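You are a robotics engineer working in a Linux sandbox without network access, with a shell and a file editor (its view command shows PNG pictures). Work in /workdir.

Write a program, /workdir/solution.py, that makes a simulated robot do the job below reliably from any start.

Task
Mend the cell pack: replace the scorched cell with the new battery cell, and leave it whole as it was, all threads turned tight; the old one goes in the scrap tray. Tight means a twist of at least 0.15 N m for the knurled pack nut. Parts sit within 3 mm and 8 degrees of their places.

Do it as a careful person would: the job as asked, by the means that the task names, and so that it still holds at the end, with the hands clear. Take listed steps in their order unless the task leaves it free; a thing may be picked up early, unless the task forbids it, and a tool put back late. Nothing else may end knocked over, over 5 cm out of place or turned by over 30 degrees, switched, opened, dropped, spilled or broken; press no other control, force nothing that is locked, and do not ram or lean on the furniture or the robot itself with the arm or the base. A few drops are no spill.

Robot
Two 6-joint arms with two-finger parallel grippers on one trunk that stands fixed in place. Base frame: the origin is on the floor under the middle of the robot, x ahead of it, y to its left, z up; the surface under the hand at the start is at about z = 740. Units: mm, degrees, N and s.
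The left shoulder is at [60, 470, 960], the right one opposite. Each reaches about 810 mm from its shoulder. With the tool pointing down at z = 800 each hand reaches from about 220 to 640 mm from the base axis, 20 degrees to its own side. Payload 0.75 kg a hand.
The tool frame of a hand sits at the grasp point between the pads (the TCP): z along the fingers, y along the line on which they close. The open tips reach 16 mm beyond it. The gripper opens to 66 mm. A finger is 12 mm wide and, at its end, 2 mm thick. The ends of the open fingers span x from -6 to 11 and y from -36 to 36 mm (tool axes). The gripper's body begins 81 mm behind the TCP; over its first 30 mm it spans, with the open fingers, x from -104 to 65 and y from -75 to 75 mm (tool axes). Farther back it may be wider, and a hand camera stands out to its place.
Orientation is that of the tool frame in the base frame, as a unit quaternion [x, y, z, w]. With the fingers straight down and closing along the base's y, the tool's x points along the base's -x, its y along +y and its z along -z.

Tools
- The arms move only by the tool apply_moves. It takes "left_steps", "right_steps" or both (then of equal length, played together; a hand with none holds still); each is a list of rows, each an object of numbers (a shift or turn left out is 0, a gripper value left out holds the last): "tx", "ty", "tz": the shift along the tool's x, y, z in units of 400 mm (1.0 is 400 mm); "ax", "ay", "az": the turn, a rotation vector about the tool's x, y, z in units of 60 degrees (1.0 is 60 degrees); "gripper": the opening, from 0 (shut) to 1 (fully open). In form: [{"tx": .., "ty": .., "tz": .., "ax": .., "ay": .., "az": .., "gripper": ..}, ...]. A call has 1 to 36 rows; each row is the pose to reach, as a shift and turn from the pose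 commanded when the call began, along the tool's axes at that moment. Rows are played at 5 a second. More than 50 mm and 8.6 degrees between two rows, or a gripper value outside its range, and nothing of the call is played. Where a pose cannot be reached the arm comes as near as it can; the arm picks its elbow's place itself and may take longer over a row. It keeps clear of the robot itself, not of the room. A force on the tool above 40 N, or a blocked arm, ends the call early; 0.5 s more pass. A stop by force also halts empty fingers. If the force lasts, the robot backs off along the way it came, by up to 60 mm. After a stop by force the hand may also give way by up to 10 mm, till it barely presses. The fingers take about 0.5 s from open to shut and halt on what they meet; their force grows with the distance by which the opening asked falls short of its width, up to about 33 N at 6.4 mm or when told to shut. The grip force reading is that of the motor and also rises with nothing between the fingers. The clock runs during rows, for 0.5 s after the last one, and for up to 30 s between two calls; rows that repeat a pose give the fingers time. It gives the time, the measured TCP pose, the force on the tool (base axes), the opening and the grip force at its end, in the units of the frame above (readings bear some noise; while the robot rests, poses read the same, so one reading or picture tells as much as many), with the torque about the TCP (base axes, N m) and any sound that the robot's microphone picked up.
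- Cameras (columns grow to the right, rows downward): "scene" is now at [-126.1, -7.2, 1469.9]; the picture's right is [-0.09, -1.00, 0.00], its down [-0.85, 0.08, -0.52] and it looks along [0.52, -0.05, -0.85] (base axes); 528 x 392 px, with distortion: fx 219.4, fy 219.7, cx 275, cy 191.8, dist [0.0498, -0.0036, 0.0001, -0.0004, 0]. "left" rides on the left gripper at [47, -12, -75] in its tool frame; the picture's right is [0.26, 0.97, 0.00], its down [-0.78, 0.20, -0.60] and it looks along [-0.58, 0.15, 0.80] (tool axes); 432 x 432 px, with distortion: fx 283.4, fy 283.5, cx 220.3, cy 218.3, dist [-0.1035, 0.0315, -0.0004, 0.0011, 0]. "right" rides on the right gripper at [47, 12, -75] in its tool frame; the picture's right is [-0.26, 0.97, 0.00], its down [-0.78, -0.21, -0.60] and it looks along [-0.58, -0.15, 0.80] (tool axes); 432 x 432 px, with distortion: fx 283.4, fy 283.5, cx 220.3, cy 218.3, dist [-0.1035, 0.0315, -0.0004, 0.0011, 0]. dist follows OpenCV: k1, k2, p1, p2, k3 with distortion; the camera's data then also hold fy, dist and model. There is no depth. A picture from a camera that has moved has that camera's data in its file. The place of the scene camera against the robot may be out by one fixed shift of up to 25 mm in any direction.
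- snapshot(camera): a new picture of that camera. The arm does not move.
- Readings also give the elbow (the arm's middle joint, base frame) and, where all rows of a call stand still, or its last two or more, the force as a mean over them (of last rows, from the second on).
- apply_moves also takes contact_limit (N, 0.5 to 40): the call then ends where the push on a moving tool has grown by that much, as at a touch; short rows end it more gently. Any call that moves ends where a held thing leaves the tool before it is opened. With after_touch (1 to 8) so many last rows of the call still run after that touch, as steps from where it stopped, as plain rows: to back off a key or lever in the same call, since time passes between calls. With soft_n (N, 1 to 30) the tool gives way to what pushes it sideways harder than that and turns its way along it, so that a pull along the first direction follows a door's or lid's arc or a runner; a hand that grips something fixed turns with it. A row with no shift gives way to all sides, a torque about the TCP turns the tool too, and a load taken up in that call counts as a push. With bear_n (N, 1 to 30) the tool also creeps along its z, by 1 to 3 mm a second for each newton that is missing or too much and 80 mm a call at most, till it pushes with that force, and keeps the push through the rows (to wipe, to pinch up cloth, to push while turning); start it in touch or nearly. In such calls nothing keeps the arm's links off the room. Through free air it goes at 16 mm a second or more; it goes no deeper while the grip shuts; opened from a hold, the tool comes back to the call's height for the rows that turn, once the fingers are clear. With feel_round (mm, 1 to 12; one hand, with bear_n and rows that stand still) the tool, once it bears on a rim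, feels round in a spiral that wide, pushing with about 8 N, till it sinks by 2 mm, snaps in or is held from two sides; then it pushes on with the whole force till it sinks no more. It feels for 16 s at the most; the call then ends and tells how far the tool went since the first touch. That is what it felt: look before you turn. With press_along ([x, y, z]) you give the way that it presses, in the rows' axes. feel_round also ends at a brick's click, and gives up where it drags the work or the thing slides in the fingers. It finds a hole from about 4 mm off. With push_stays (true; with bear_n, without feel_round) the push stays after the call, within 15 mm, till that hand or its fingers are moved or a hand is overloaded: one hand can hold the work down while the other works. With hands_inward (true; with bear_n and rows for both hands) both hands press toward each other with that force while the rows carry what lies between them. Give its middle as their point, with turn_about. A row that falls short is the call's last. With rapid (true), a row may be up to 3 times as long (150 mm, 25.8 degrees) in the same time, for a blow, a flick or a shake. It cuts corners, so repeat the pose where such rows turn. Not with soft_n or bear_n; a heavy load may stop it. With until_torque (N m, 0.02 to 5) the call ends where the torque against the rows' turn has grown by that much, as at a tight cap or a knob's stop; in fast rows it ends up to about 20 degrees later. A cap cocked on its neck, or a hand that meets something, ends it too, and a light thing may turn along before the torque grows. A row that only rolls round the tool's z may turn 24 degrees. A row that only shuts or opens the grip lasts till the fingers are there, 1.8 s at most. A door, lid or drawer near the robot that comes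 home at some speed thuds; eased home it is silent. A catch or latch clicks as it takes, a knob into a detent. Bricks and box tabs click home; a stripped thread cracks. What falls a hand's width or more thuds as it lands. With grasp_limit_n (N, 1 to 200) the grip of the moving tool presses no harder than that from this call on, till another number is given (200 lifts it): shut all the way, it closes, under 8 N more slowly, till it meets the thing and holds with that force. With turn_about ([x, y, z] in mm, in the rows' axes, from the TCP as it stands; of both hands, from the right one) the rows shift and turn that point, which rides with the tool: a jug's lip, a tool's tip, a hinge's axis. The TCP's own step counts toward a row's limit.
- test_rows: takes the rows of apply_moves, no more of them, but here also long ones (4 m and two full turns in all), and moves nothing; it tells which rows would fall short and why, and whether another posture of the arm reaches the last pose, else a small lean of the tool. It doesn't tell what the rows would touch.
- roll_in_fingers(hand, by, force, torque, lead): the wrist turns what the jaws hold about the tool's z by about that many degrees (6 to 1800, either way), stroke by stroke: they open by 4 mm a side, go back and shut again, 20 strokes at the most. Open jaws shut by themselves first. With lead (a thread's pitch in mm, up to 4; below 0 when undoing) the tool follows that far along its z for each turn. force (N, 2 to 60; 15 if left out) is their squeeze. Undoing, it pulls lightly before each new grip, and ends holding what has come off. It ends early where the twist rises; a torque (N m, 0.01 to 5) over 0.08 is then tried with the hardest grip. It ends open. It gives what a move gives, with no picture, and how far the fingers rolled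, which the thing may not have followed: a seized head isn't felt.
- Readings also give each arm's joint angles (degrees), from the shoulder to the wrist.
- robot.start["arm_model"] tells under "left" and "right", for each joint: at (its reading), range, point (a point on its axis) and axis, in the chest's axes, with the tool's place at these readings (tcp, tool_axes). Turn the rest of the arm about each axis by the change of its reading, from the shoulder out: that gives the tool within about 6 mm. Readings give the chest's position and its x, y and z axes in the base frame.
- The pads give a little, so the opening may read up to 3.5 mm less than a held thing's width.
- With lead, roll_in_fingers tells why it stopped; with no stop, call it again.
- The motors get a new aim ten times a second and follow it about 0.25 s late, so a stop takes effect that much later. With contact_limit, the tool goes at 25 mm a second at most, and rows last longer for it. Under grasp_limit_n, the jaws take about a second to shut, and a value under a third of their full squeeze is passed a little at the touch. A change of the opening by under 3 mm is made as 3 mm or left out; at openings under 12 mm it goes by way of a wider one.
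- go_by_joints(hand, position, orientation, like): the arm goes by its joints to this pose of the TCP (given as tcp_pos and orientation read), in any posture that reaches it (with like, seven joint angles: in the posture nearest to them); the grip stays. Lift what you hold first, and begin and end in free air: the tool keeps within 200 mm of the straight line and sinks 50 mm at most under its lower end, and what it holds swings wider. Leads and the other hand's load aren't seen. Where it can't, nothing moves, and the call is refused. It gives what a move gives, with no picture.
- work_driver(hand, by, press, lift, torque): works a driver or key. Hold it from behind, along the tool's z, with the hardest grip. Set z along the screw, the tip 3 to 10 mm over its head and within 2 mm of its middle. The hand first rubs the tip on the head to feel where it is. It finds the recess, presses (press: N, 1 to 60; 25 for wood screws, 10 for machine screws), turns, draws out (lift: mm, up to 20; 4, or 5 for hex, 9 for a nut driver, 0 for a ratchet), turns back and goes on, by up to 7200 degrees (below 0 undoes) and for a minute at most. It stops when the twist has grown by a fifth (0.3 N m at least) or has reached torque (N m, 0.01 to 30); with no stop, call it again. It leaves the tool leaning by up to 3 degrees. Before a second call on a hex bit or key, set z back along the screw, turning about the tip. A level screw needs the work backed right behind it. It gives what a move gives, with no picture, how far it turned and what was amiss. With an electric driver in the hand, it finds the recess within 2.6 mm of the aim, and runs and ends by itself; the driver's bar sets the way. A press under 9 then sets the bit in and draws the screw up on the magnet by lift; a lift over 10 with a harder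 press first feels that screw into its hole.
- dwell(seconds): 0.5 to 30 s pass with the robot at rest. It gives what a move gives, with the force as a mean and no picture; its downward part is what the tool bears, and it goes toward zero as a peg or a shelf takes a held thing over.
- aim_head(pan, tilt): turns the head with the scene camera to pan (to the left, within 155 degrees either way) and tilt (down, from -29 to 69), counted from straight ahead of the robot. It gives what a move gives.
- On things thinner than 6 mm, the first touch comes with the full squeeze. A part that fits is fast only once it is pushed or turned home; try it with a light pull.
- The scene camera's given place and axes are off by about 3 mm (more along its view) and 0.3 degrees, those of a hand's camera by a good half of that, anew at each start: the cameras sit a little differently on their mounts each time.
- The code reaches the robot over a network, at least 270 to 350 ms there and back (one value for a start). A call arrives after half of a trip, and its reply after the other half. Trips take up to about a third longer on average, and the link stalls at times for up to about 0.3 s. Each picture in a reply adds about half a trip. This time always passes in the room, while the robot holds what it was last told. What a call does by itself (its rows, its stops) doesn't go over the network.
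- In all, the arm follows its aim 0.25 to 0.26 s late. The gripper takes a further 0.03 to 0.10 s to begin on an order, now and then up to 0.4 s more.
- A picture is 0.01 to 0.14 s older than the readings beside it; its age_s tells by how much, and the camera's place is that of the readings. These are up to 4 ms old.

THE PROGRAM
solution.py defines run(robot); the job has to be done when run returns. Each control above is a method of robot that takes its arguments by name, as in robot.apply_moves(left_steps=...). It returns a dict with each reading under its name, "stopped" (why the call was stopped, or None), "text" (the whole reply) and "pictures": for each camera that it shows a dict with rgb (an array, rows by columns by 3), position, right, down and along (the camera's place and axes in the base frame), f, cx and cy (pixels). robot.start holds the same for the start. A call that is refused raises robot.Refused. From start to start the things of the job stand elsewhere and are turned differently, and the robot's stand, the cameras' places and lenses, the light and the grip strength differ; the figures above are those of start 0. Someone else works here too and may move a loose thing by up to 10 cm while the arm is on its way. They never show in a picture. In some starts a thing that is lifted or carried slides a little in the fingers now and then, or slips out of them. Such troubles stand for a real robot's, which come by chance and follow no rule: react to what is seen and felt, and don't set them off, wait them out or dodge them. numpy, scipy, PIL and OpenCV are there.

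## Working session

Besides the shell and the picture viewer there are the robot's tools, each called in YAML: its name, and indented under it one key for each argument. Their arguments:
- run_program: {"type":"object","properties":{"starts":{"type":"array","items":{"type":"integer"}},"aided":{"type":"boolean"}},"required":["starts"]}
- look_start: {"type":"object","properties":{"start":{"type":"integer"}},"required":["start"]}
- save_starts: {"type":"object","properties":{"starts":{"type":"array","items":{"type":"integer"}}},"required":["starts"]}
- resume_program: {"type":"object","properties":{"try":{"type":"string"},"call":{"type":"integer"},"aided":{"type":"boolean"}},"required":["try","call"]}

Start 0 reads:
time: 0.0
left_tcp_pos: [324.3, 264.0, 1113.2]
left_orientation: [0.0, 1.0, 0.004, -0.006]
left_wrist_force: [0.2, -0.2, 0.1]
left_moment: [-0.01, 0.0, -0.04]
left_width: 65.9
left_gripper_force: 0.0
left_joint angles: [37.9, -3.3, 0.0, 83.7, 0.0, 100.5, 37.9]
left_elbow: [92.9, 443.9, 1263.0]
right_tcp_pos: [349.0, -45.9, 1007.9]
right_orientation: [-0.004, 1.0, -0.007, -0.004]
right_wrist_force: [0.3, 0.1, 0.4]
right_moment: [0.0, -0.02, 0.0]
right_width: 65.9
right_gripper_force: 0.0
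right_joint angles: [55.7, 34.4, 0.0, 49.2, 0.0, 97.4, 55.3]
right_elbow: [182.9, -289.0, 1174.1]
chest position: [0.2, 0.0, 960.0]
chest axes: [[1.0, -0.0002, 0.0], [0.0002, 1.0, 0.0], [0.0, 0.0, 1.0]]
head pan, tilt: [-5.1, 58.6]
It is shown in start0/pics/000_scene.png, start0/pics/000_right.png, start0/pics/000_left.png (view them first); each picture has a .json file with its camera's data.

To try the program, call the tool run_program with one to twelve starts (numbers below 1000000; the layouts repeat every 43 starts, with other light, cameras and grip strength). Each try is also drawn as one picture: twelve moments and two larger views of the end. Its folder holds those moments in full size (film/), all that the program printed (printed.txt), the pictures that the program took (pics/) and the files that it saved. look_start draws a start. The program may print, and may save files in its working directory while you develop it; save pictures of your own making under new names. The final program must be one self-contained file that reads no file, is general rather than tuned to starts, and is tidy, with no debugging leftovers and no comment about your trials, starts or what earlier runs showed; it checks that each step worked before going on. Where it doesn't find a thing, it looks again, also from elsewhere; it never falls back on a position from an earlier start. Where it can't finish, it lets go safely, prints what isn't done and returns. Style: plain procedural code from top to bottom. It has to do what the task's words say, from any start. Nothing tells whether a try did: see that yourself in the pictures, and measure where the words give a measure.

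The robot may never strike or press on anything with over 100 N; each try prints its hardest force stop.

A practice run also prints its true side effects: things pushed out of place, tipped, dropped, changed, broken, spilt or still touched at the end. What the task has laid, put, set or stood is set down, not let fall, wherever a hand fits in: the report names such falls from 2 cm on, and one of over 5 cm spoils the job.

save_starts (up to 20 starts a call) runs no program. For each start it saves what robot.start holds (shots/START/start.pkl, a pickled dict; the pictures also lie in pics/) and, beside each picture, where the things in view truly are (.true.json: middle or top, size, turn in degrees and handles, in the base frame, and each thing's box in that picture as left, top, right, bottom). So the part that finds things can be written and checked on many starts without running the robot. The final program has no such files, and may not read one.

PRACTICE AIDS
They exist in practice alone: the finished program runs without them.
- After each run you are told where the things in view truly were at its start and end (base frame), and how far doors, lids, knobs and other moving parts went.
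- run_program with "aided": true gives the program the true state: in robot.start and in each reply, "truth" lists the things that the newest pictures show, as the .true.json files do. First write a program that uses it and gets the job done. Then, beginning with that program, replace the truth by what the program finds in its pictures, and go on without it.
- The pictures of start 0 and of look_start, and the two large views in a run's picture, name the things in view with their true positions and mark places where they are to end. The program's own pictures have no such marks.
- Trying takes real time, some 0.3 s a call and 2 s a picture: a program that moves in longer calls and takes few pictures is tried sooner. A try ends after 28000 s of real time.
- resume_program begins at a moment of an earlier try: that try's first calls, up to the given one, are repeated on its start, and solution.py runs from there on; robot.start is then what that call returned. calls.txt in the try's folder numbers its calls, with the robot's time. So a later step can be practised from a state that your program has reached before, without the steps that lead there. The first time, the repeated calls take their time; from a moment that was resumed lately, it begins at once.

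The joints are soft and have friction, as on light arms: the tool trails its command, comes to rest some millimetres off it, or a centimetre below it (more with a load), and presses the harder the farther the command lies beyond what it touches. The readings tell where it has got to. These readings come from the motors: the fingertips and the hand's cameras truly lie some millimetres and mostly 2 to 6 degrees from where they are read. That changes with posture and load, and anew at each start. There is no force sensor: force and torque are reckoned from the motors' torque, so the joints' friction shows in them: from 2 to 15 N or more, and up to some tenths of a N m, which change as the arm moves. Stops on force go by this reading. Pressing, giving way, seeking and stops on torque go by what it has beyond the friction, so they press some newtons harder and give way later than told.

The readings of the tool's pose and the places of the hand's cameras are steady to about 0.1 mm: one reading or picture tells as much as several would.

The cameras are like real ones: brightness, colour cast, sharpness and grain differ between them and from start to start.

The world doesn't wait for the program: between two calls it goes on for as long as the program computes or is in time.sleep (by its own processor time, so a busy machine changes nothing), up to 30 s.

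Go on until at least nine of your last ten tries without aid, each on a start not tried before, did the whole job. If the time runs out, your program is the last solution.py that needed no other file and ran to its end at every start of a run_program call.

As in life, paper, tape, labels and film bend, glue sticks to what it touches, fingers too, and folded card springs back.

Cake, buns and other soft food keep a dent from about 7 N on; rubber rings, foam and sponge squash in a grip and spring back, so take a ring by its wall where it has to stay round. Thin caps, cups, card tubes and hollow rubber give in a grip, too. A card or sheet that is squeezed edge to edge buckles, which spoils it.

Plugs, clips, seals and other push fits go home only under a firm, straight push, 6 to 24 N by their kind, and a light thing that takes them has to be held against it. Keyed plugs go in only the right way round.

```bash
cd /workdir; ls -laR . | head -50; cat start0/pics/*.json; nproc; free -g; python3 -V
```

```text
.:
total 16
drwxr-xr-x  4 agent agent 4096 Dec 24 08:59 .
drwxr-xr-x 22 root  root  4096 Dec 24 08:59 ..
drwxr-xr-x  2 agent agent 4096 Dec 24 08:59 pics
drwxr-xr-x  3 agent agent 4096 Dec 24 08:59 start0

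./pics:
total 8
drwxr-xr-x 2 agent agent 4096 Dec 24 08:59 .
drwxr-xr-x 4 agent agent 4096 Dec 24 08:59 ..

./start0:
total 12
drwxr-xr-x 3 agent agent 4096 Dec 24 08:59 .
drwxr-xr-x 4 agent agent 4096 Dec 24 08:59 ..
drwxr-xr-x 2 agent agent 4096 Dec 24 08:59 pics

./start0/pics:
total 688
drwxr-xr-x 2 agent agent   4096 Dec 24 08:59 .
drwxr-xr-x 3 agent agent   4096 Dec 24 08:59 ..
-rw-r--r-- 1 agent agent    275 Jan  1  1970 000_left.json
-rw-r--r-- 1 agent agent 195353 Jan  1  1970 000_left.png
-rw-r--r-- 1 agent agent    276 Jan  1  1970 000_right.json
-rw-r--r-- 1 agent agent 234611 Jan  1  1970 000_right.png
-rw-r--r-- 1 agent agent    273 Jan  1  1970 000_scene.json
-rw-r--r-- 1 agent agent 247702 Jan  1  1970 000_scene.png
{"position": [278.3, 250.4, 1188.6], "right": [-0.2553, 0.9668, 0.0118], "down": [0.7816, 0.1993, 0.5911], "along": [0.5692, 0.1602, -0.8065], "f": 283.4, "cx": 220.3, "cy": 218.3, "fy": 283.5, "dist": [-0.1035, 0.0315, -0.0004, 0.0011, 0], "model": "radial", "age_s": 0.027}{"position": [302.4, -33.8, 1083.0], "right": [0.2502, 0.968, -0.0144], "down": [0.7815, -0.1931, 0.5932], "along": [0.5715, -0.1597, -0.8049], "f": 283.4, "cx": 220.3, "cy": 218.3, "fy": 283.5, "dist": [-0.1035, 0.0315, -0.0004, 0.0011, 0], "model": "radial", "age_s": 0.027}{"position": [-126.1, -7.2, 1469.9], "right": [-0.0891, -0.996, 0.0], "down": [-0.8501, 0.0761, -0.521], "along": [0.519, -0.0464, -0.8535], "f": 219.4, "cx": 275.0, "cy": 191.8, "fy": 219.7, "dist": [0.0498, -0.0036, 0.0001, -0.0004, 0], "model": "radial", "age_s": 0.047}2
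               total        used        free      shared  buff/cache   available
Mem:               3           0           3           0           0           3
Swap:              0           0           0
Python 3.13.15
```

View /workdir/start0/pics/000_scene.png

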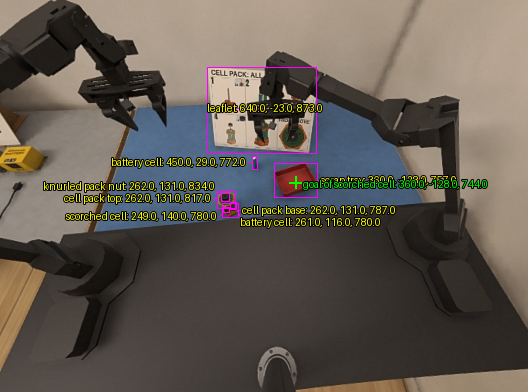

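View /workdir/start0/pics/000_right.png

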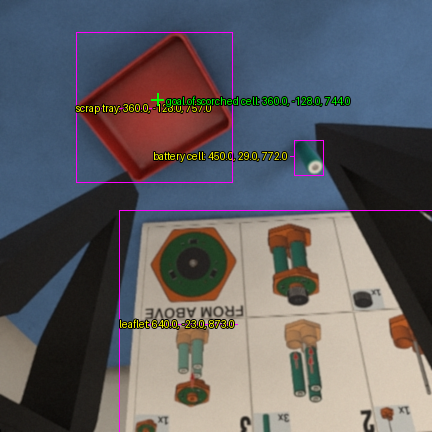

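View /workdir/start0/pics/000_left.png

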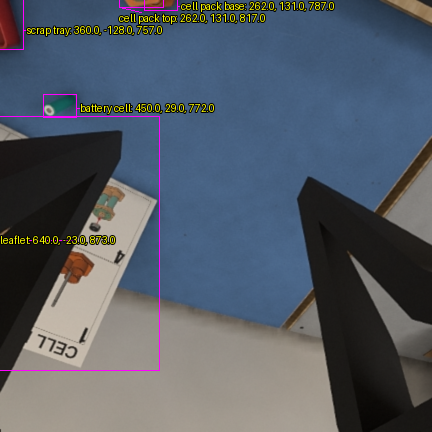

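save_starts:
  starts: [0,1,2,3,4,5,6,7,8,9,10,11,12,13,14,15,16,17,18,19]

```text
shots/0: start.pkl, pics/000_scene.true.json, pics/000_right.true.json, pics/000_left.true.json
shots/1: start.pkl, pics/000_scene.true.json, pics/000_right.true.json, pics/000_left.true.json
shots/2: start.pkl, pics/000_scene.true.json, pics/000_right.true.json, pics/000_left.true.json
shots/3: start.pkl, pics/000_scene.true.json, pics/000_right.true.json, pics/000_left.true.json
shots/4: start.pkl, pics/000_scene.true.json, pics/000_right.true.json, pics/000_left.true.json
shots/5: start.pkl, pics/000_scene.true.json, pics/000_right.true.json, pics/000_left.true.json
shots/6: start.pkl, pics/000_scene.true.json, pics/000_right.true.json, pics/000_left.true.json
shots/7: start.pkl, pics/000_scene.true.json, pics/000_right.true.json, pics/000_left.true.json
shots/8: start.pkl, pics/000_scene.true.json, pics/000_right.true.json, pics/000_left.true.json
shots/9: start.pkl, pics/000_scene.true.json, pics/000_right.true.json, pics/000_left.true.json
shots/10: start.pkl, pics/000_scene.true.json, pics/000_right.true.json, pics/000_left.true.json
shots/11: start.pkl, pics/000_scene.true.json, pics/000_right.true.json, pics/000_left.true.json
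shots/12: start.pkl, pics/000_scene.true.json, pics/000_right.true.json, pics/000_left.true.json
shots/13: start.pkl, pics/000_scene.true.json, pics/000_right.true.json, pics/000_left.true.json
shots/14: start.pkl, pics/000_scene.true.json, pics/000_right.true.json, pics/000_left.true.json
shots/15: start.pkl, pics/000_scene.true.json, pics/000_right.true.json, pics/000_left.true.json
shots/16: start.pkl, pics/000_scene.true.json, pics/000_right.true.json, pics/000_left.true.json
shots/17: start.pkl, pics/000_scene.true.json, pics/000_right.true.json, pics/000_left.true.json
shots/18: start.pkl, pics/000_scene.true.json, pics/000_right.true.json, pics/000_left.true.json
shots/19: start.pkl, pics/000_scene.true.json, pics/000_right.true.json, pics/000_left.true.json
```

look_start:
  start: 1

```text
time: 0.0
left_tcp_pos: [342.4, 84.6, 1028.7]
left_orientation: [0.003, 1.0, 0.006, -0.005]
left_wrist_force: [-0.2, 0.0, -0.2]
left_moment: [-0.01, 0.0, -0.03]
left_width: 65.9
left_gripper_force: 0.0
left_joint angles: [53.8, 25.2, 0.0, 60.5, 0.0, 95.2, 53.4]
left_elbow: [168.2, 323.0, 1206.1]
right_tcp_pos: [307.2, -175.0, 1103.1]
right_orientation: [-0.002, 1.0, -0.003, -0.004]
right_wrist_force: [-0.2, 0.9, 0.0]
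right_moment: [-0.03, 0.01, 0.0]
right_width: 65.9
right_gripper_force: 0.2
right_joint angles: [50.0, 6.3, 0.0, 73.9, 0.1, 100.5, 49.7]
right_elbow: [119.0, -400.0, 1251.9]
chest position: [0.0, -0.0, 960.1]
chest axes: [[1.0, -0.0002, 0.0], [0.0002, 1.0, 0.0], [0.0, 0.0, 1.0]]
head pan, tilt: [-8.0, 48.6]
pictures: runs/002_start1/pics/000_scene.png, runs/002_start1/pics/000_right.png, runs/002_start1/pics/000_left.png
```

```bash
cd /workdir; cat shots/0/pics/000_scene.true.json; echo; python3 -c "
import pickle
d=pickle.load(open('shots/0/start.pkl','rb'))
for k,v in d.items():
    if k!='pictures': print(k,':',v)
print({k:{a:(b if a!='rgb' else b.shape) for a,b in v.items()} for k,v in d['pictures'].items()})
"; ls shots/0/pics; pip list 2>/dev/null
```

```text
{"time_s": 0.0, "things": [{"name": "cell pack base", "centre": [262.0, 131.0, 787.0], "size": [64.0, 55.0, 94.0], "yaw": -125.0, "tilt": 0, "foot_top_z": [740.0, 833.0], "box": [222, 203, 238, 217]}, {"name": "battery cell", "centre": [261.0, 116.0, 780.0], "size": [18.0, 18.0, 65.0], "yaw": -125.0, "tilt": 0, "foot_top_z": [748.0, 813.0], "box": [230, 202, 236, 209]}, {"name": "battery cell", "centre": [450.0, 29.0, 772.0], "size": [18.0, 18.0, 65.0], "yaw": 130.0, "tilt": 0, "foot_top_z": [740.0, 805.0], "box": [252, 156, 257, 169]}, {"name": "cell pack top", "centre": [262.0, 131.0, 817.0], "size": [64.0, 55.0, 20.0], "yaw": -125.0, "tilt": 0, "foot_top_z": [807.0, 827.0], "box": [217, 191, 235, 208]}, {"name": "knurled pack nut", "centre": [262.0, 131.0, 834.0], "size": [26.0, 26.0, 14.0], "yaw": -125.0, "tilt": 0, "foot_top_z": [827.0, 841.0], "box": [221, 193, 229, 201]}, {"name": "scorched cell", "centre": [249.0, 140.0, 780.0], "size": [18.0, 18.0, 65.0], "yaw": -125.0, "tilt": 0, "foot_top_z": [748.0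, 813.0], "box": [223, 207, 229, 212]}, {"name": "scrap", "top": [360.0, -128.0, 744.0], "size": [134.0, 104.0], "yaw": 106.0}, {"name": "scrap tray", "centre": [360.0, -128.0, 757.0], "size": [140.0, 110.0, 35.0], "yaw": 106.0, "tilt": 0, "foot_top_z": [740.0, 775.0], "box": [274, 163, 317, 197]}, {"name": "leaflet", "centre": [640.0, -23.0, 873.0], "size": [420.0, 193.0, 265.0], "yaw": -101.0, "tilt": 0, "foot_top_z": [740.0, 1005.0], "box": [207, 67, 316, 153]}]}
stopped : None
text : time: 0.0
left_tcp_pos: [324.3, 264.0, 1113.2]
left_orientation: [0.0, 1.0, 0.004, -0.006]
left_wrist_force: [0.2, -0.2, 0.1]
left_moment: [-0.01, 0.0, -0.04]
left_width: 65.9
left_gripper_force: 0.0
left_joint angles: [37.9, -3.3, 0.0, 83.7, 0.0, 100.5, 37.9]
left_elbow: [92.9, 443.9, 1263.0]
right_tcp_pos: [349.0, -45.9, 1007.9]
right_orientation: [-0.004, 1.0, -0.007, -0.004]
right_wrist_force: [0.3, 0.1, 0.4]
right_moment: [0.0, -0.02, 0.0]
right_width: 65.9
right_gripper_force: 0.0
right_joint angles: [55.7, 34.4, 0.0, 49.2, 0.0, 97.4, 55.3]
right_elbow: [182.9, -289.0, 1174.1]
chest position: [0.2, 0.0, 960.0]
chest axes: [[1.0, -0.0002, 0.0], [0.0002, 1.0, 0.0], [0.0, 0.0, 1.0]]
head pan, tilt: [-5.1, 58.6]
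time : 0.0
left_tcp_pos : [324.3, 264.0, 1113.2]
left_orientation : [0.0, 1.0, 0.004, -0.006]
left_wrist_force : [0.2, -0.2, 0.1]
left_moment : [-0.01, 0.0, -0.04]
left_width : 65.9
left_gripper_force : 0.0
left_joint angles : [37.9, -3.3, 0.0, 83.7, 0.0, 100.5, 37.9]
left_elbow : [92.9, 443.9, 1263.0]
right_tcp_pos : [349.0, -45.9, 1007.9]
right_orientation : [-0.004, 1.0, -0.007, -0.004]
right_wrist_force : [0.3, 0.1, 0.4]
right_moment : [0.0, -0.02, 0.0]
right_width : 65.9
right_gripper_force : 0.0
right_joint angles : [55.7, 34.4, 0.0, 49.2, 0.0, 97.4, 55.3]
right_elbow : [182.9, -289.0, 1174.1]
chest position : [0.2, 0.0, 960.0]
chest axes : [[1.0, -0.0002, 0.0], [0.0002, 1.0, 0.0], [0.0, 0.0, 1.0]]
head pan, tilt : [-5.1, 58.6]
arm_model : {'left': {'at': [37.92, -3.28, 0.01, 83.68, 0.01, 100.49, 37.85], 'range': [[-175.0, 175.0], [-104.0, 70.0], [0.0, 0.0], [2.0, 178.0], [-175.0, 175.0], [-105.0, 126.0], [-175.0, 175.0]], 'point': [[60.0, 470.0, -48.0], [60.0, 470.0, 0.0], [60.0, 470.0, 0.0], [93.4, 444.0, 302.9], [248.9, 322.8, 336.3], [326.7, 262.2, 353.0], [325.4, 263.2, 248.2]], 'axis': [[0.0, 0.0, -1.0], [0.6146, 0.7888, 0.0], [0.0, 0.0, 0.0], [0.6146, 0.7888, 0.0], [-0.7778, 0.606, -0.1668], [0.6146, 0.7888, -0.0001], [0.0123, -0.0095, 0.9999]], 'slides': [False, False, False, False, False, False, False], 'tcp': [324.3, 264.1, 153.2], 'tool_axes': [[-0.9999, 0.0004, 0.0115], [0.0006, 1.0, 0.0095], [-0.0115, 0.0095, -0.9999]]}, 'right': {'at': [55.73, 34.36, 0.0, 49.23, 0.05, 97.36, 55.32], 'range': [[-175.0, 175.0], [-104.0, 70.0], [0.0, 0.0], [2.0, 178.0], [-175.0, 175.0], [-105.0, 126.0], [-175.0, 175.0]], 'point': [[60.0, -470.0, -48.1], [60.0, -470.0, 0.0], [60.0, -470.0, 0.0], [183.0, -289.4, 214.0], [295.0, -125.2, 236.3], [350.9, -43.1, 247.5], [349.9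, -44.5, 142.7]], 'axis': [[0.0, 0.0, 1.0], [-0.8264, 0.5631, 0.0], [0.0, 0.0, 0.0], [-0.8264, 0.5631, 0.0], [0.5596, 0.8212, 0.1115], [-0.8264, 0.563, 0.0008], [-0.0101, -0.0134, -0.9999]], 'slides': [False, False, False, False, False, False, False], 'tcp': [349.0, -45.8, 47.8], 'tool_axes': [[-0.9999, -0.0063, 0.0094], [-0.0065, 0.9999, -0.0134], [-0.0093, -0.0134, -0.9999]]}}
{'scene': {'position': array([-126.1,   -7.2, 1469.9]), 'right': array([-0.0891, -0.996 ,  0.    ]), 'down': array([-0.8501,  0.0761, -0.521 ]), 'along': array([ 0.519 , -0.0464, -0.8535]), 'f': 219.4, 'cx': 275.0, 'cy': 191.8, 'fy': 219.7, 'dist': array([ 0.0498, -0.0036,  0.0001, -0.0004,  0.    ]), 'model': 'radial', 'age_s': 0.047, 'rgb': (392, 528, 3)}, 'right': {'position': array([ 302.4,  -33.8, 1083. ]), 'right': array([ 0.2502,  0.968 , -0.0144]), 'down': array([ 0.7815, -0.1931,  0.5932]), 'along': array([ 0.5715, -0.1597, -0.8049]), 'f': 283.4, 'cx': 220.3, 'cy': 218.3, 'fy': 283.5, 'dist': array([-0.1035,  0.0315, -0.0004,  0.0011,  0.    ]), 'model': 'radial', 'age_s': 0.027, 'rgb': (432, 432, 3)}, 'left': {'position': array([ 278.3,  250.4, 1188.6]), 'right': array([-0.2553,  0.9668,  0.0118]), 'down': array([0.7816, 0.1993, 0.5911]), 'along': array([ 0.5692,  0.1602, -0.8065]), 'f': 283.4, 'cx': 220.3, 'cy': 218.3, 'fy': 283.5, 'dist': array([-0.1035,  0.0315, -0.0004,  0.0011,  0.    ]), 'model': 'radial', 'age_s': 0.027, 'rgb': (432, 432, 3)}}
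000_left.json
000_left.png
000_left.true.json
000_right.json
000_right.png
000_right.true.json
000_scene.json
000_scene.png
000_scene.true.json
```

View /workdir/runs/002_start1/pics/000_scene.png

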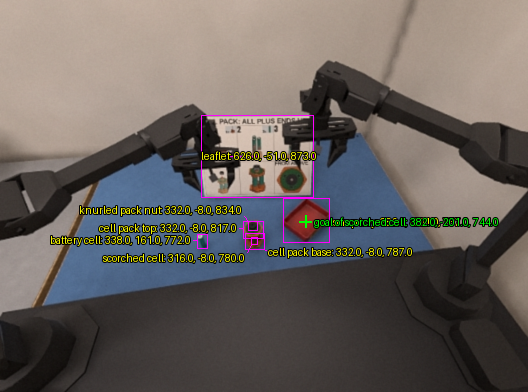

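save_starts:
  starts: [20,21,22,23,24,25,26,27,28,29,30,31,32,33,34,35,36,37,38,39]

```text
shots/20: start.pkl, pics/000_scene.true.json, pics/000_right.true.json, pics/000_left.true.json
shots/21: start.pkl, pics/000_scene.true.json, pics/000_right.true.json, pics/000_left.true.json
shots/22: start.pkl, pics/000_scene.true.json, pics/000_right.true.json, pics/000_left.true.json
shots/23: start.pkl, pics/000_scene.true.json, pics/000_right.true.json, pics/000_left.true.json
shots/24: start.pkl, pics/000_scene.true.json, pics/000_right.true.json, pics/000_left.true.json
shots/25: start.pkl, pics/000_scene.true.json, pics/000_right.true.json, pics/000_left.true.json
shots/26: start.pkl, pics/000_scene.true.json, pics/000_right.true.json, pics/000_left.true.json
shots/27: start.pkl, pics/000_scene.true.json, pics/000_right.true.json, pics/000_left.true.json
shots/28: start.pkl, pics/000_scene.true.json, pics/000_right.true.json, pics/000_left.true.json
shots/29: start.pkl, pics/000_scene.true.json, pics/000_right.true.json, pics/000_left.true.json
shots/30: start.pkl, pics/000_scene.true.json, pics/000_right.true.json, pics/000_left.true.json
shots/31: start.pkl, pics/000_scene.true.json, pics/000_right.true.json, pics/000_left.true.json
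shots/32: start.pkl, pics/000_scene.true.json, pics/000_right.true.json, pics/000_left.true.json
shots/33: start.pkl, pics/000_scene.true.json, pics/000_right.true.json, pics/000_left.true.json
shots/34: start.pkl, pics/000_scene.true.json, pics/000_right.true.json, pics/000_left.true.json
shots/35: start.pkl, pics/000_scene.true.json, pics/000_right.true.json, pics/000_left.true.json
shots/36: start.pkl, pics/000_scene.true.json, pics/000_right.true.json, pics/000_left.true.json
shots/37: start.pkl, pics/000_scene.true.json, pics/000_right.true.json, pics/000_left.true.json
shots/38: start.pkl, pics/000_scene.true.json, pics/000_right.true.json, pics/000_left.true.json
shots/39: start.pkl, pics/000_scene.true.json, pics/000_right.true.json, pics/000_left.true.json
```

```bash
cd /workdir; cat > ov.py <<'E'
import json,pickle,glob,numpy as np
for s in range(40):
    try: d=pickle.load(open(f'shots/{s}/start.pkl','rb'))
    except: continue
    seen={}
    for c in ['scene','left','right']:
        for t in json.load(open(f'shots/{s}/pics/000_{c}.true.json'))['things']:
            seen[(t['name'],tuple(t.get('centre',t.get('top'))))]=t
    print(s, 'sh',d['arm_model']['left']['point'][1],d['arm_model']['right']['point'][1],d['chest position'],d['head pan, tilt'],d['pictures']['scene']['position'],d['pictures']['scene']['f'],d['pictures']['left']['f'])
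    print('    ','; '.join(f"{k[0].replace('cell pack ','')} {[int(x) for x in k[1]]} y{t['yaw']:.0f} t{t.get('tilt')}" for k,t in seen.items() if k[0] not in('scrap','cell pack top','knurled pack nut')))
E
python3 ov.py
```

```text
0 sh [60.0, 470.0, 0.0] [60.0, -470.0, 0.0] [0.2, 0.0, 960.0] [-5.1, 58.6] [-126.1   -7.2 1469.9] 219.4 283.4
     base [262, 131, 787] y-125 t0; battery cell [261, 116, 780] y-125 t0; battery cell [450, 29, 772] y130 t0; scorched cell [249, 140, 780] y-125 t0; scrap tray [360, -128, 757] y106 t0; leaflet [640, -23, 873] y-101 t0
1 sh [60.0, 470.0, 0.0] [60.0, -470.0, 0.0] [0.0, -0.0, 960.1] [-8.0, 48.6] [-113.2  -13.2 1485.2] 250.2 283.4
     base [332, -8, 787] y-92 t0; battery cell [339, -22, 780] y-92 t0; battery cell [338, 161, 772] y-91 t0; scorched cell [316, -8, 780] y-92 t0; scrap tray [382, -201, 757] y-50 t0; leaflet [626, -51, 873] y-97 t0
2 sh [60.0, 470.0, 0.0] [60.0, -470.0, 0.0] [0.1, -0.1, 960.0] [-22.2, 48.9] [-119.5  -35.8 1484.9] 234.3 283.4
     base [363, 88, 787] y-26 t0; battery cell [355, 101, 780] y-26 t0; battery cell [331, -66, 772] y-6 t0; scorched cell [357, 74, 780] y-26 t0; leaflet [564, -88, 873] y-93 t0; scrap tray [263, -221, 757] y-80 t0
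3 sh [60.0, 470.0, 0.0] [60.0, -470.0, 0.0] [0.2, -0.1, 959.8] [-12.0, 55.9] [-123.7  -17.8 1473.9] 222.4 283.4
     base [327, 57, 787] y-82 t0; battery cell [337, 45, 780] y-82 t0; battery cell [333, 71, 780] y-82 t0; battery cell [218, 142, 772] y-4 t0; scorched cell [312, 55, 780] y-82 t0; scrap tray [416, -91, 757] y-69 t0; leaflet [661, -60, 873] y-75 t0
4 sh [60.0, 470.0, 0.0] [60.0, -470.0, 0.0] [0.0, 0.1, 960.1] [-5.8, 50.5] [-115.    -9.3 1482.2] 193.5 283.4
     base [436, -21, 787] y-35 t0; battery cell [429, -7, 780] y-35 t0; battery cell [305, -110, 772] y118 t0; scorched cell [427, -34, 780] y-35 t0; leaflet [613, -27, 873] y-91 t0; scrap tray [408, -303, 757] y-121 t0
5 sh [60.0, 470.0, 0.0] [60.0, -470.0, 0.0] [0.1, -0.1, 960.0] [36.4, 49.1] [-131.2   55.9 1484.5] 254.3 283.4
     base [309, 252, 787] y-72 t0; battery cell [332, 346, 772] y-15 t0; scorched cell [294, 247, 780] y-72 t0; scrap tray [284, 92, 757] y-38 t0; leaflet [424, 515, 873] y-36 t0
6 sh [60.0, 470.0, 0.0] [60.0, -470.0, 0.0] [-0.0, 0.1, 960.0] [-23.7, 47.1] [-118.5  -38.8 1487.9] 222.4 283.4
     base [328, 24, 787] y-79 t0; battery cell [333, 39, 780] y-79 t0; battery cell [439, -45, 772] y-79 t0; scorched cell [313, 21, 780] y-79 t0; scrap tray [296, -158, 757] y-47 t0; leaflet [577, -45, 873] y-94 t0
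7 sh [60.0, 470.0, 0.0] [60.0, -470.0, 0.0] [-0.2, -0.0, 960.1] [-1.1, 65.8] [-1.3720e+02 -1.3000e+00  1.4603e+03] 234.2 283.4
     base [357, 40, 787] y-95 t0; battery cell [364, 26, 780] y-95 t0; battery cell [366, 53, 780] y-95 t0; battery cell [447, 211, 772] y-14 t0; scorched cell [342, 41, 780] y-95 t0; scrap tray [372, -216, 757] y-89 t0; leaflet [617, -57, 873] y-98 t0
8 sh [60.0, 470.0, 0.0] [60.0, -470.0, 0.0] [0.1, 0.0, 960.0] [-7.5, 55.8] [-122.4  -11.2 1473.9] 274.9 283.4
     base [381, 106, 787] y-77 t0; battery cell [392, 95, 780] y-77 t0; battery cell [200, 62, 772] y28 t0; scorched cell [366, 103, 780] y-77 t0; scrap tray [362, -93, 757] y124 t0; leaflet [633, -36, 873] y-86 t0
9 sh [60.0, 470.0, 0.0] [60.0, -470.0, 0.0] [-0.1, -0.1, 960.0] [7.2, 63.3] [-133.6    9.3 1463.5] 262.9 283.4
     base [263, 119, 787] y-79 t0; battery cell [414, 282, 772] y-125 t0; scorched cell [248, 116, 780] y-79 t0; scrap tray [360, -12, 757] y-80 t0; leaflet [638, 89, 873] y-98 t0
10 sh [60.0, 470.0, 0.0] [60.0, -470.0, 0.0] [-0.1, -0.0, 960.0] [-28.6, 42.9] [-118.2  -48.5 1495. ] 233.8 283.4
     base [461, -108, 787] y-121 t0; battery cell [460, -123, 780] y-121 t0; battery cell [376, -144, 772] y104 t0; scorched cell [447, -100, 780] y-121 t0; scrap tray [347, -280, 757] y-87 t0; leaflet [671, -80, 873] y-96 t0
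11 sh [60.0, 470.0, 0.0] [60.0, -470.0, 0.0] [-0.1, -0.1, 960.0] [-23.2, 51.6] [-123.4  -35.9 1480.3] 271.7 283.4
     base [264, -3, 787] y-57 t0; battery cell [266, 67, 772] y-51 t0; scorched cell [251, -11, 780] y-57 t0; scrap tray [353, -183, 757] y-109 t0; leaflet [656, 42, 873] y-82 t0
12 sh [60.0, 470.0, 0.0] [60.0, -470.0, 0.0] [0.1, -0.1, 960.1] [24.2, 60.8] [-135.9   31.9 1466.8] 235.7 283.4
     base [312, 217, 787] y-67 t0; battery cell [324, 207, 780] y-67 t0; battery cell [313, 232, 780] y-67 t0; battery cell [204, 78, 772] y-43 t0; scorched cell [297, 211, 780] y-67 t0; scrap tray [286, -30, 757] y-170 t0; leaflet [598, 115, 873] y-86 t0
13 sh [60.0, 470.0, 0.0] [60.0, -470.0, 0.0] [-0.1, -0.2, 960.0] [-29.6, 42.4] [-118.5  -50.3 1496. ] 208.5 283.4
     base [409, -46, 787] y-160 t0; battery cell [399, -58, 780] y-160 t0; battery cell [424, -49, 780] y-160 t0; battery cell [440, 33, 772] y71 t0; scorched cell [404, -31, 780] y-160 t0; scrap tray [398, -252, 757] y-111 t0; leaflet [645, -64, 873] y-98 t0
14 sh [60.0, 470.0, 0.0] [60.0, -470.0, 0.0] [0.0, -0.0, 959.9] [17.1, 53.5] [-122.4   26.  1477.5] 195.2 283.4
     base [291, -24, 787] y-59 t0; battery cell [362, 164, 772] y-72 t0; scorched cell [277, -32, 780] y-59 t0; scrap tray [477, 45, 757] y-42 t0; leaflet [694, 53, 873] y-86 t0
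15 sh [60.0, 470.0, 0.0] [60.0, -470.0, 0.0] [-0.0, -0.0, 959.9] [-13.5, 47.3] [-113.3  -22.4 1487.4] 232.8 283.4
     base [436, -118, 787] y-132 t0; battery cell [432, -133, 780] y-132 t0; battery cell [450, -113, 780] y-132 t0; battery cell [314, -110, 772] y-17 t0; scorched cell [424, -107, 780] y-132 t0; scrap tray [317, -301, 757] y-89 t0; leaflet [674, 22, 873] y-110 t0
16 sh [60.0, 470.0, 0.0] [60.0, -470.0, 0.0] [-0.1, 0.1, 960.1] [-13.6, 48.6] [-114.9  -22.3 1485.3] 220.9 283.4
     base [430, 77, 787] y-148 t0; battery cell [423, 63, 780] y-148 t0; battery cell [321, -26, 772] y135 t0; scorched cell [422, 90, 780] y-148 t0; scrap tray [382, -226, 757] y-75 t0; leaflet [615, -85, 873] y-89 t0
17 sh [60.0, 470.0, 0.0] [60.0, -470.0, 0.0] [-0.1, -0.1, 960.0] [-14.4, 68.3] [-143.4  -16.3 1457.4] 205.9 283.4
     base [383, 94, 787] y-144 t0; battery cell [377, 80, 780] y-144 t0; battery cell [370, -58, 772] y122 t0; scorched cell [374, 107, 780] y-144 t0; scrap tray [314, -236, 757] y-101 t0; leaflet [637, -132, 873] y-80 t0
18 sh [60.0, 470.0, 0.0] [60.0, -470.0, 0.0] [-0.0, -0.0, 960.0] [-3.0, 53.7] [-119.    -4.5 1477.1] 199.8 283.4
     base [287, 95, 787] y-82 t0; battery cell [433, -164, 772] y163 t0; scorched cell [272, 93, 780] y-82 t0; scrap tray [309, -86, 757] y48 t0; leaflet [608, 35, 873] y-85 t0
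19 sh [60.0, 470.0, 0.0] [60.0, -470.0, 0.0] [-0.1, 0.2, 960.0] [-6.7, 46.3] [-110.2  -11.4 1489. ] 229.5 283.4
     base [403, 63, 787] y-79 t0; battery cell [413, 51, 780] y-79 t0; battery cell [408, 77, 780] y-79 t0; battery cell [309, -46, 772] y106 t0; scorched cell [388, 60, 780] y-79 t0; scrap tray [431, -119, 757] y63 t0; leaflet [715, -141, 873] y-95 t0
20 sh [60.0, 470.0, 0.0] [60.0, -470.0, 0.0] [0.2, 0.0, 959.9] [7.1, 59.1] [-127.1   10.  1469.1] 260.2 283.4
     base [305, 47, 787] y-123 t0; battery cell [305, 32, 780] y-123 t0; battery cell [437, 153, 772] y99 t0; scorched cell [292, 56, 780] y-123 t0; scrap tray [340, -233, 757] y-120 t0; leaflet [670, 78, 873] y-103 t0
21 sh [60.0, 470.0, 0.0] [60.0, -470.0, 0.0] [0.0, -0.1, 959.9] [1.1, 65.5] [-1.3670e+02  1.4000e+00  1.4607e+03] 230.8 283.4
     base [324, -82, 787] y-48 t0; battery cell [321, -67, 780] y-48 t0; battery cell [407, -109, 772] y-131 t0; scorched cell [313, -92, 780] y-48 t0; scrap tray [293, -248, 757] y-110 t0; leaflet [644, 13, 873] y-74 t0
22 sh [60.0, 470.0, 0.0] [60.0, -470.0, 0.0] [0.1, -0.1, 959.9] [-10.3, 56.7] [-124.4  -15.  1472.6] 203.3 283.4
     base [438, 67, 787] y-37 t0; battery cell [432, 81, 780] y-37 t0; battery cell [368, 66, 772] y-170 t0; scorched cell [429, 54, 780] y-37 t0; scrap tray [422, -91, 757] y176 t0; leaflet [634, -57, 873] y-86 t0
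23 sh [60.0, 470.0, 0.0] [60.0, -470.0, 0.0] [0.1, 0.1, 959.9] [-10.1, 48.9] [-114.   -16.6 1484.8] 207.7 283.4
     base [438, -8, 787] y-25 t0; battery cell [429, 5, 780] y-25 t0; battery cell [300, -27, 772] y-177 t0; scorched cell [431, -22, 780] y-25 t0; scrap tray [437, -154, 757] y19 t0; leaflet [670, -20, 873] y-91 t0
24 sh [60.0, 470.0, 0.0] [60.0, -470.0, 0.0] [0.0, -0.0, 959.9] [-23.8, 49.3] [-121.1  -37.8 1484.1] 224.9 283.4
     base [360, -54, 787] y-107 t0; battery cell [364, -69, 780] y-107 t0; battery cell [372, -44, 780] y-107 t0; battery cell [468, 52, 772] y146 t0; scorched cell [346, -50, 780] y-107 t0; scrap tray [411, -233, 757] y-106 t0
25 sh [60.0, 470.0, 0.0] [60.0, -470.0, 0.0] [0.1, -0.0, 960.0] [0.2, 47.8] [-1.1130e+02  3.0000e-01  1.4866e+03] 215.0 283.4
     base [417, 67, 787] y-56 t0; battery cell [431, 60, 780] y-56 t0; battery cell [416, 82, 780] y-56 t0; battery cell [389, 168, 772] y-89 t0; scorched cell [404, 58, 780] y-56 t0; scrap tray [296, -229, 757] y-101 t0; leaflet [647, 48, 873] y-76 t0
26 sh [60.0, 470.0, 0.0] [60.0, -470.0, 0.0] [0.0, 0.1, 959.8] [2.1, 58.6] [-125.8    3.  1469.9] 226.4 283.4
     base [334, 55, 787] y-107 t0; battery cell [337, 40, 780] y-107 t0; battery cell [345, 66, 780] y-107 t0; battery cell [462, 167, 772] y-128 t0; scorched cell [319, 60, 780] y-107 t0; scrap tray [530, -99, 757] y-23 t0
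27 sh [60.0, 470.0, 0.0] [60.0, -470.0, 0.0] [-0.1, -0.0, 959.9] [-0.6, 43.7] [-1.0660e+02 -1.1000e+00  1.4937e+03] 210.1 283.4
     base [424, -43, 787] y-62 t0; battery cell [437, -51, 780] y-62 t0; battery cell [425, -28, 780] y-62 t0; battery cell [371, 182, 772] y-175 t0; scorched cell [411, -50, 780] y-62 t0; scrap tray [525, -259, 757] y-87 t0; leaflet [757, -13, 873] y-74 t0
28 sh [60.0, 470.0, 0.0] [60.0, -470.0, 0.0] [-0.2, -0.1, 959.8] [-9.3, 55.5] [-122.4  -13.9 1474.4] 269.1 283.4
     base [485, 56, 787] y-136 t0; battery cell [481, 41, 780] y-136 t0; battery cell [445, -34, 772] y8 t0; scorched cell [474, 67, 780] y-136 t0; scrap tray [429, -220, 757] y-124 t0
29 sh [60.0, 470.0, 0.0] [60.0, -470.0, 0.0] [0.0, -0.1, 960.0] [-1.4, 58.4] [-125.5   -2.  1470.2] 214.3 283.4
     base [242, 70, 787] y-41 t0; battery cell [331, 43, 772] y96 t0; scorched cell [232, 58, 780] y-41 t0; scrap tray [351, -107, 757] y-178 t0; leaflet [603, -110, 873] y-96 t0
30 sh [60.0, 470.0, 0.0] [60.0, -470.0, 0.0] [0.1, 0.1, 959.9] [-20.5, 62.6] [-136.7  -26.3 1464.4] 260.3 283.4
     base [410, 112, 787] y-65 t0; battery cell [422, 103, 780] y-65 t0; battery cell [411, 128, 780] y-65 t0; battery cell [363, 36, 772] y150 t0; scorched cell [396, 106, 780] y-65 t0; scrap tray [355, -261, 757] y-89 t0; leaflet [704, -75, 873] y-101 t0
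31 sh [60.0, 470.0, 0.0] [60.0, -470.0, 0.0] [-0.1, 0.1, 960.2] [-4.5, 53.1] [-118.2   -7.  1478. ] 269.7 283.4
     base [263, 55, 787] y-12 t0; battery cell [251, 66, 780] y-12 t0; battery cell [422, 141, 772] y-135 t0; scorched cell [260, 40, 780] y-12 t0; leaflet [589, 350, 873] y-59 t0; scrap tray [486, -3, 757] y-74 t0
32 sh [60.0, 470.0, 0.0] [60.0, -470.0, 0.0] [0.2, -0.1, 959.9] [-21.2, 49.7] [-119.9  -33.8 1483.4] 240.5 283.4
     base [354, -13, 787] y-90 t0; battery cell [361, -27, 780] y-90 t0; battery cell [361, 0, 780] y-90 t0; battery cell [363, -235, 772] y74 t0; scorched cell [338, -13, 780] y-90 t0; scrap tray [495, -317, 757] y-65 t0; leaflet [708, 28, 873] y-87 t0
33 sh [60.0, 470.0, 0.0] [60.0, -470.0, 0.0] [0.0, 0.1, 960.0] [13.1, 59.5] [-129.1   18.  1468.7] 208.9 283.4
     base [359, 23, 787] y-80 t0; battery cell [369, 11, 780] y-80 t0; battery cell [365, 37, 780] y-80 t0; battery cell [415, 95, 772] y-129 t0; scorched cell [344, 20, 780] y-80 t0; leaflet [500, 260, 873] y-44 t0; scrap tray [512, -34, 757] y-31 t0
34 sh [60.0, 470.0, 0.0] [60.0, -470.0, 0.0] [-0.1, -0.1, 960.0] [-18.9, 64.1] [-138.2  -23.5 1462.5] 239.8 283.4
     base [383, 14, 787] y-98 t0; battery cell [392, 26, 780] y-98 t0; battery cell [451, -29, 772] y21 t0; scorched cell [367, 16, 780] y-98 t0; scrap tray [428, -191, 757] y155 t0; leaflet [679, -117, 873] y-82 t0
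35 sh [60.0, 470.0, 0.0] [60.0, -470.0, 0.0] [0.0, -0.2, 959.9] [3.2, 52.7] [-117.5    5.  1478.7] 219.2 283.4
     base [337, 99, 787] y-112 t0; battery cell [339, 83, 780] y-112 t0; battery cell [349, 108, 780] y-112 t0; battery cell [349, 195, 772] y17 t0; scorched cell [322, 104, 780] y-112 t0; leaflet [503, 332, 873] y-48 t0; scrap tray [502, -117, 757] y-43 t0
36 sh [60.0, 470.0, 0.0] [60.0, -470.0, 0.0] [0.0, 0.1, 960.2] [9.5, 52.9] [-118.9   14.7 1478.4] 236.3 283.4
     base [445, 82, 787] y-111 t0; battery cell [448, 67, 780] y-111 t0; battery cell [367, 12, 772] y90 t0; scorched cell [431, 88, 780] y-111 t0; scrap tray [498, -215, 757] y-105 t0; leaflet [696, 111, 873] y-80 t0
37 sh [60.0, 470.0, 0.0] [60.0, -470.0, 0.0] [0.0, -0.2, 960.0] [-4.7, 54.1] [-119.5   -7.3 1476.6] 244.1 283.4
     base [433, 82, 787] y-78 t0; battery cell [444, 70, 780] y-78 t0; battery cell [438, 96, 780] y-78 t0; battery cell [549, 151, 772] y-145 t0; scorched cell [418, 78, 780] y-78 t0; scrap tray [455, -260, 757] y-69 t0; leaflet [717, 90, 873] y-101 t0
38 sh [60.0, 470.0, 0.0] [60.0, -470.0, 0.0] [0.1, 0.0, 959.9] [8.7, 48.5] [-113.2   14.3 1485.4] 274.6 283.4
     base [397, 43, 787] y-114 t0; battery cell [398, 27, 780] y-114 t0; battery cell [468, 105, 772] y50 t0; scorched cell [382, 49, 780] y-114 t0; scrap tray [331, -164, 757] y-101 t0; leaflet [656, 122, 873] y-72 t0
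39 sh [60.0, 470.0, 0.0] [60.0, -470.0, 0.0] [-0.0, -0.2, 959.9] [-15.6, 49.7] [-117.   -25.1 1483.4] 273.1 283.4
     base [319, 72, 787] y-84 t0; battery cell [328, 59, 780] y-84 t0; battery cell [325, 86, 780] y-84 t0; battery cell [478, 57, 772] y72 t0; scorched cell [303, 70, 780] y-84 t0; scrap tray [404, -114, 757] y-32 t0; leaflet [618, -128, 873] y-88 t0
```

```bash
cd /workdir; cat > solution.py <<'E'
import numpy as np, pickle, os, sys
from scipy.spatial.transform import Rotation as Rot

def run(robot):
    print(os.getcwd(), os.listdir('.'), os.path.exists('/workdir/ov.py'), dir(robot))
    s=robot.start
    print(s['truth'])
    cmd={h:(np.array(s[h+'_tcp_pos']),Rot.from_quat(s[h+'_orientation'])) for h in('left','right')}
    log=[]
    def go(h,p,R,**kw):
        p0,R0=cmd[h]
        d=R0.inv().apply(np.array(p)-p0); rv=(R0.inv()*R).as_rotvec(degrees=True)
        n=int(max(np.linalg.norm(d)/30,np.linalg.norm(rv)/7))+1
        rows=[dict(zip(['tx','ty','tz','ax','ay','az'],list(d*(i/n)/400)+list(rv*(i/n)/60))) for i in range(1,n+1)]
        r=robot.apply_moves(**{h+'_steps':rows},**kw)
        cmd[h]=(np.array(p,float),R)
        print('GO',h,p,R.as_quat().round(3)); print(r['text']); print(list(r.keys()), list(r['pictures'].keys()))
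        log.append(r)
        return r
    def ori(yaw,pitch=0):
        return Rot.from_euler('z',yaw,degrees=True)*Rot.from_euler('y',-pitch,degrees=True)*Rot.from_quat([0,1,0,0])
    go('right',[380,-30,900],ori(5,40))
    log.append(robot.snapshot(camera='right')); print(log[-1]['text'],log[-1].keys())
    go('right',[300,-350,1000],ori(0,0))
    r=robot.aim_head(pan=0,tilt=45); log.append(r); print(r['text'])
    go('left',[262,131,900],ori(0,0))
    log.append(robot.snapshot(camera='left'))
    go('left',[262,131,870],ori(0,0))
    log.append(robot.snapshot(camera='left'))
    go('left',[200,131,880],ori(0,0))
    go('left',[205,131,820],ori(0,0))
    log.append(robot.snapshot(camera='left'))
    go('left',[205,150,790],ori(-20,0))
    log.append(robot.snapshot(camera='left'))
    go('left',[205,150,900],ori(-20,0))
    pickle.dump(log,open('log.pkl','wb'))
E
```

```text
(no output)
```

run_program:
  starts: [0]
  aided: true

```text
start 0: the program ran to its end; ended at 19 s after 14 calls; force stops 0; side effects: none; picture: runs/004_start0/film.png
truly, at the start (base frame, mm): cell pack base middle [262.0, 131.0, 787.0], turned -125.0 degrees; battery cell middle [261.0, 116.0, 780.0], turned -125.0 degrees; battery cell middle [450.0, 29.0, 772.0], turned 130.0 degrees; cell pack top middle [262.0, 131.0, 817.0], turned -125.0 degrees; knurled pack nut middle [262.0, 131.0, 834.0], turned -125.0 degrees; scorched cell middle [249.0, 140.0, 780.0], turned -125.0 degrees; scrap top [360.0, -128.0, 744.0], turned 106.0 degrees; scrap tray middle [360.0, -128.0, 757.0], turned 106.0 degrees; leaflet middle [640.0, -23.0, 873.0], turned -101.0 degrees
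truly, at the end (base frame, mm): cell pack base middle [262.0, 131.0, 787.0], turned -125.0 degrees; battery cell middle [261.0, 116.0, 780.0], turned -125.0 degrees; battery cell middle [450.0, 29.0, 772.0], turned 130.0 degrees; cell pack top middle [262.0, 131.0, 817.0], turned -125.0 degrees; knurled pack nut middle [262.0, 131.0, 834.0], turned -125.0 degrees; scorched cell middle [249.0, 140.0, 780.0], turned -125.0 degrees; scrap top [360.0, -128.0, 744.0], turned 106.0 degrees; scrap tray middle [360.0, -128.0, 757.0], turned 106.0 degrees
 angles: [66.0, 19.4, 0.0, 117.8, -0.7, 42.6, 52.6]
left_elbow: [123.1, 327.0, 1223.0]
left hand out of reach, approached as far as the arm can: row 3 (row 3: the arm would meet the robot's body; short by 10.0 mm and 6.0 degrees)
right_tcp_pos: [300.4, -349.7, 998.4]
right_orientation: [0.002, 1.0, 0.007, -0.002]
right_wrist_force: [3.5, 2.1, -0.1]
right_moment: [0.0, -0.09, -0.01]
right_width: 65.9
right_gripper_force: 0.0
right_joint angles: [26.0, -15.7, 0.0, 118.6, 0.9, 77.1, 25.9]
right_elbow: [38.9, -480.0, 1265.1]
left joints allow a turn about the tool's z of: [0.0, -20.0]
chest position: [0.2, 0.0, 960.0]
chest axes: [[1.0, 0.0, 0.0], [0.0, 1.0, 0.0], [0.0, 0.0, 1.0]]
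head pan, tilt: [0.1, 45.0]
['stopped', 'text', 'time', 'left_tcp_pos', 'left_orientation', 'left_wrist_force', 'left_moment', 'left_width', 'left_gripper_force', 'left_joint angles', 'left_elbow', 'left hand out of reach, approached as far as the arm can', 'right_tcp_pos', 'right_orientation', 'right_wrist_force', 'right_moment', 'right_width', 'right_gripper_force', 'right_joint angles', 'right_elbow', "left joints allow a turn about the tool's z of", 'chest position', 'chest axes', 'head pan, tilt', 'truth', 'pictures'] []
GO left [205, 150, 900] [0.174 0.985 0.    0.   ]
time: 19.3
left_tcp_pos: [206.0, 147.9, 899.7]
left_orientation: [0.123, 0.992, 0.013, -0.002]
left_wrist_force: [0.4, -0.6, -4.1]
left_moment: [-0.09, -0.11, 0.02]
left_width: 65.9
left_gripper_force: 0.1
left_joint angles: [65.9, 7.7, 0.0, 112.3, -0.7, 61.5, 52.1]
left_elbow: [100.0, 379.9, 1249.0]
right_tcp_pos: [300.3, -349.8, 998.4]
right_orientation: [0.002, 1.0, 0.007, -0.004]
right_wrist_force: [1.6, 1.7, -0.4]
right_moment: [0.01, -0.06, 0.0]
right_width: 65.9
right_gripper_force: 0.1
right_joint angles: [26.0, -15.7, 0.0, 118.6, 0.9, 77.1, 25.9]
right_elbow: [38.9, -480.0, 1265.1]
left joints allow a turn about the tool's z of: [220.0, -120.0]
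chest position: [0.2, 0.0, 960.0]
chest axes: [[1.0, 0.0, 0.0], [0.0, 1.0, 0.0], [0.0, 0.0, 1.0]]
head pan, tilt: [0.1, 45.0]
['stopped', 'text', 'time', 'left_tcp_pos', 'left_orientation', 'left_wrist_force', 'left_moment', 'left_width', 'left_gripper_force', 'left_joint angles', 'left_elbow', 'right_tcp_pos', 'right_orientation', 'right_wrist_force', 'right_moment', 'right_width', 'right_gripper_force', 'right_joint angles', 'right_elbow', "left joints allow a turn about the tool's z of", 'chest position', 'chest axes', 'head pan, tilt', 'truth', 'pictures'] []
```

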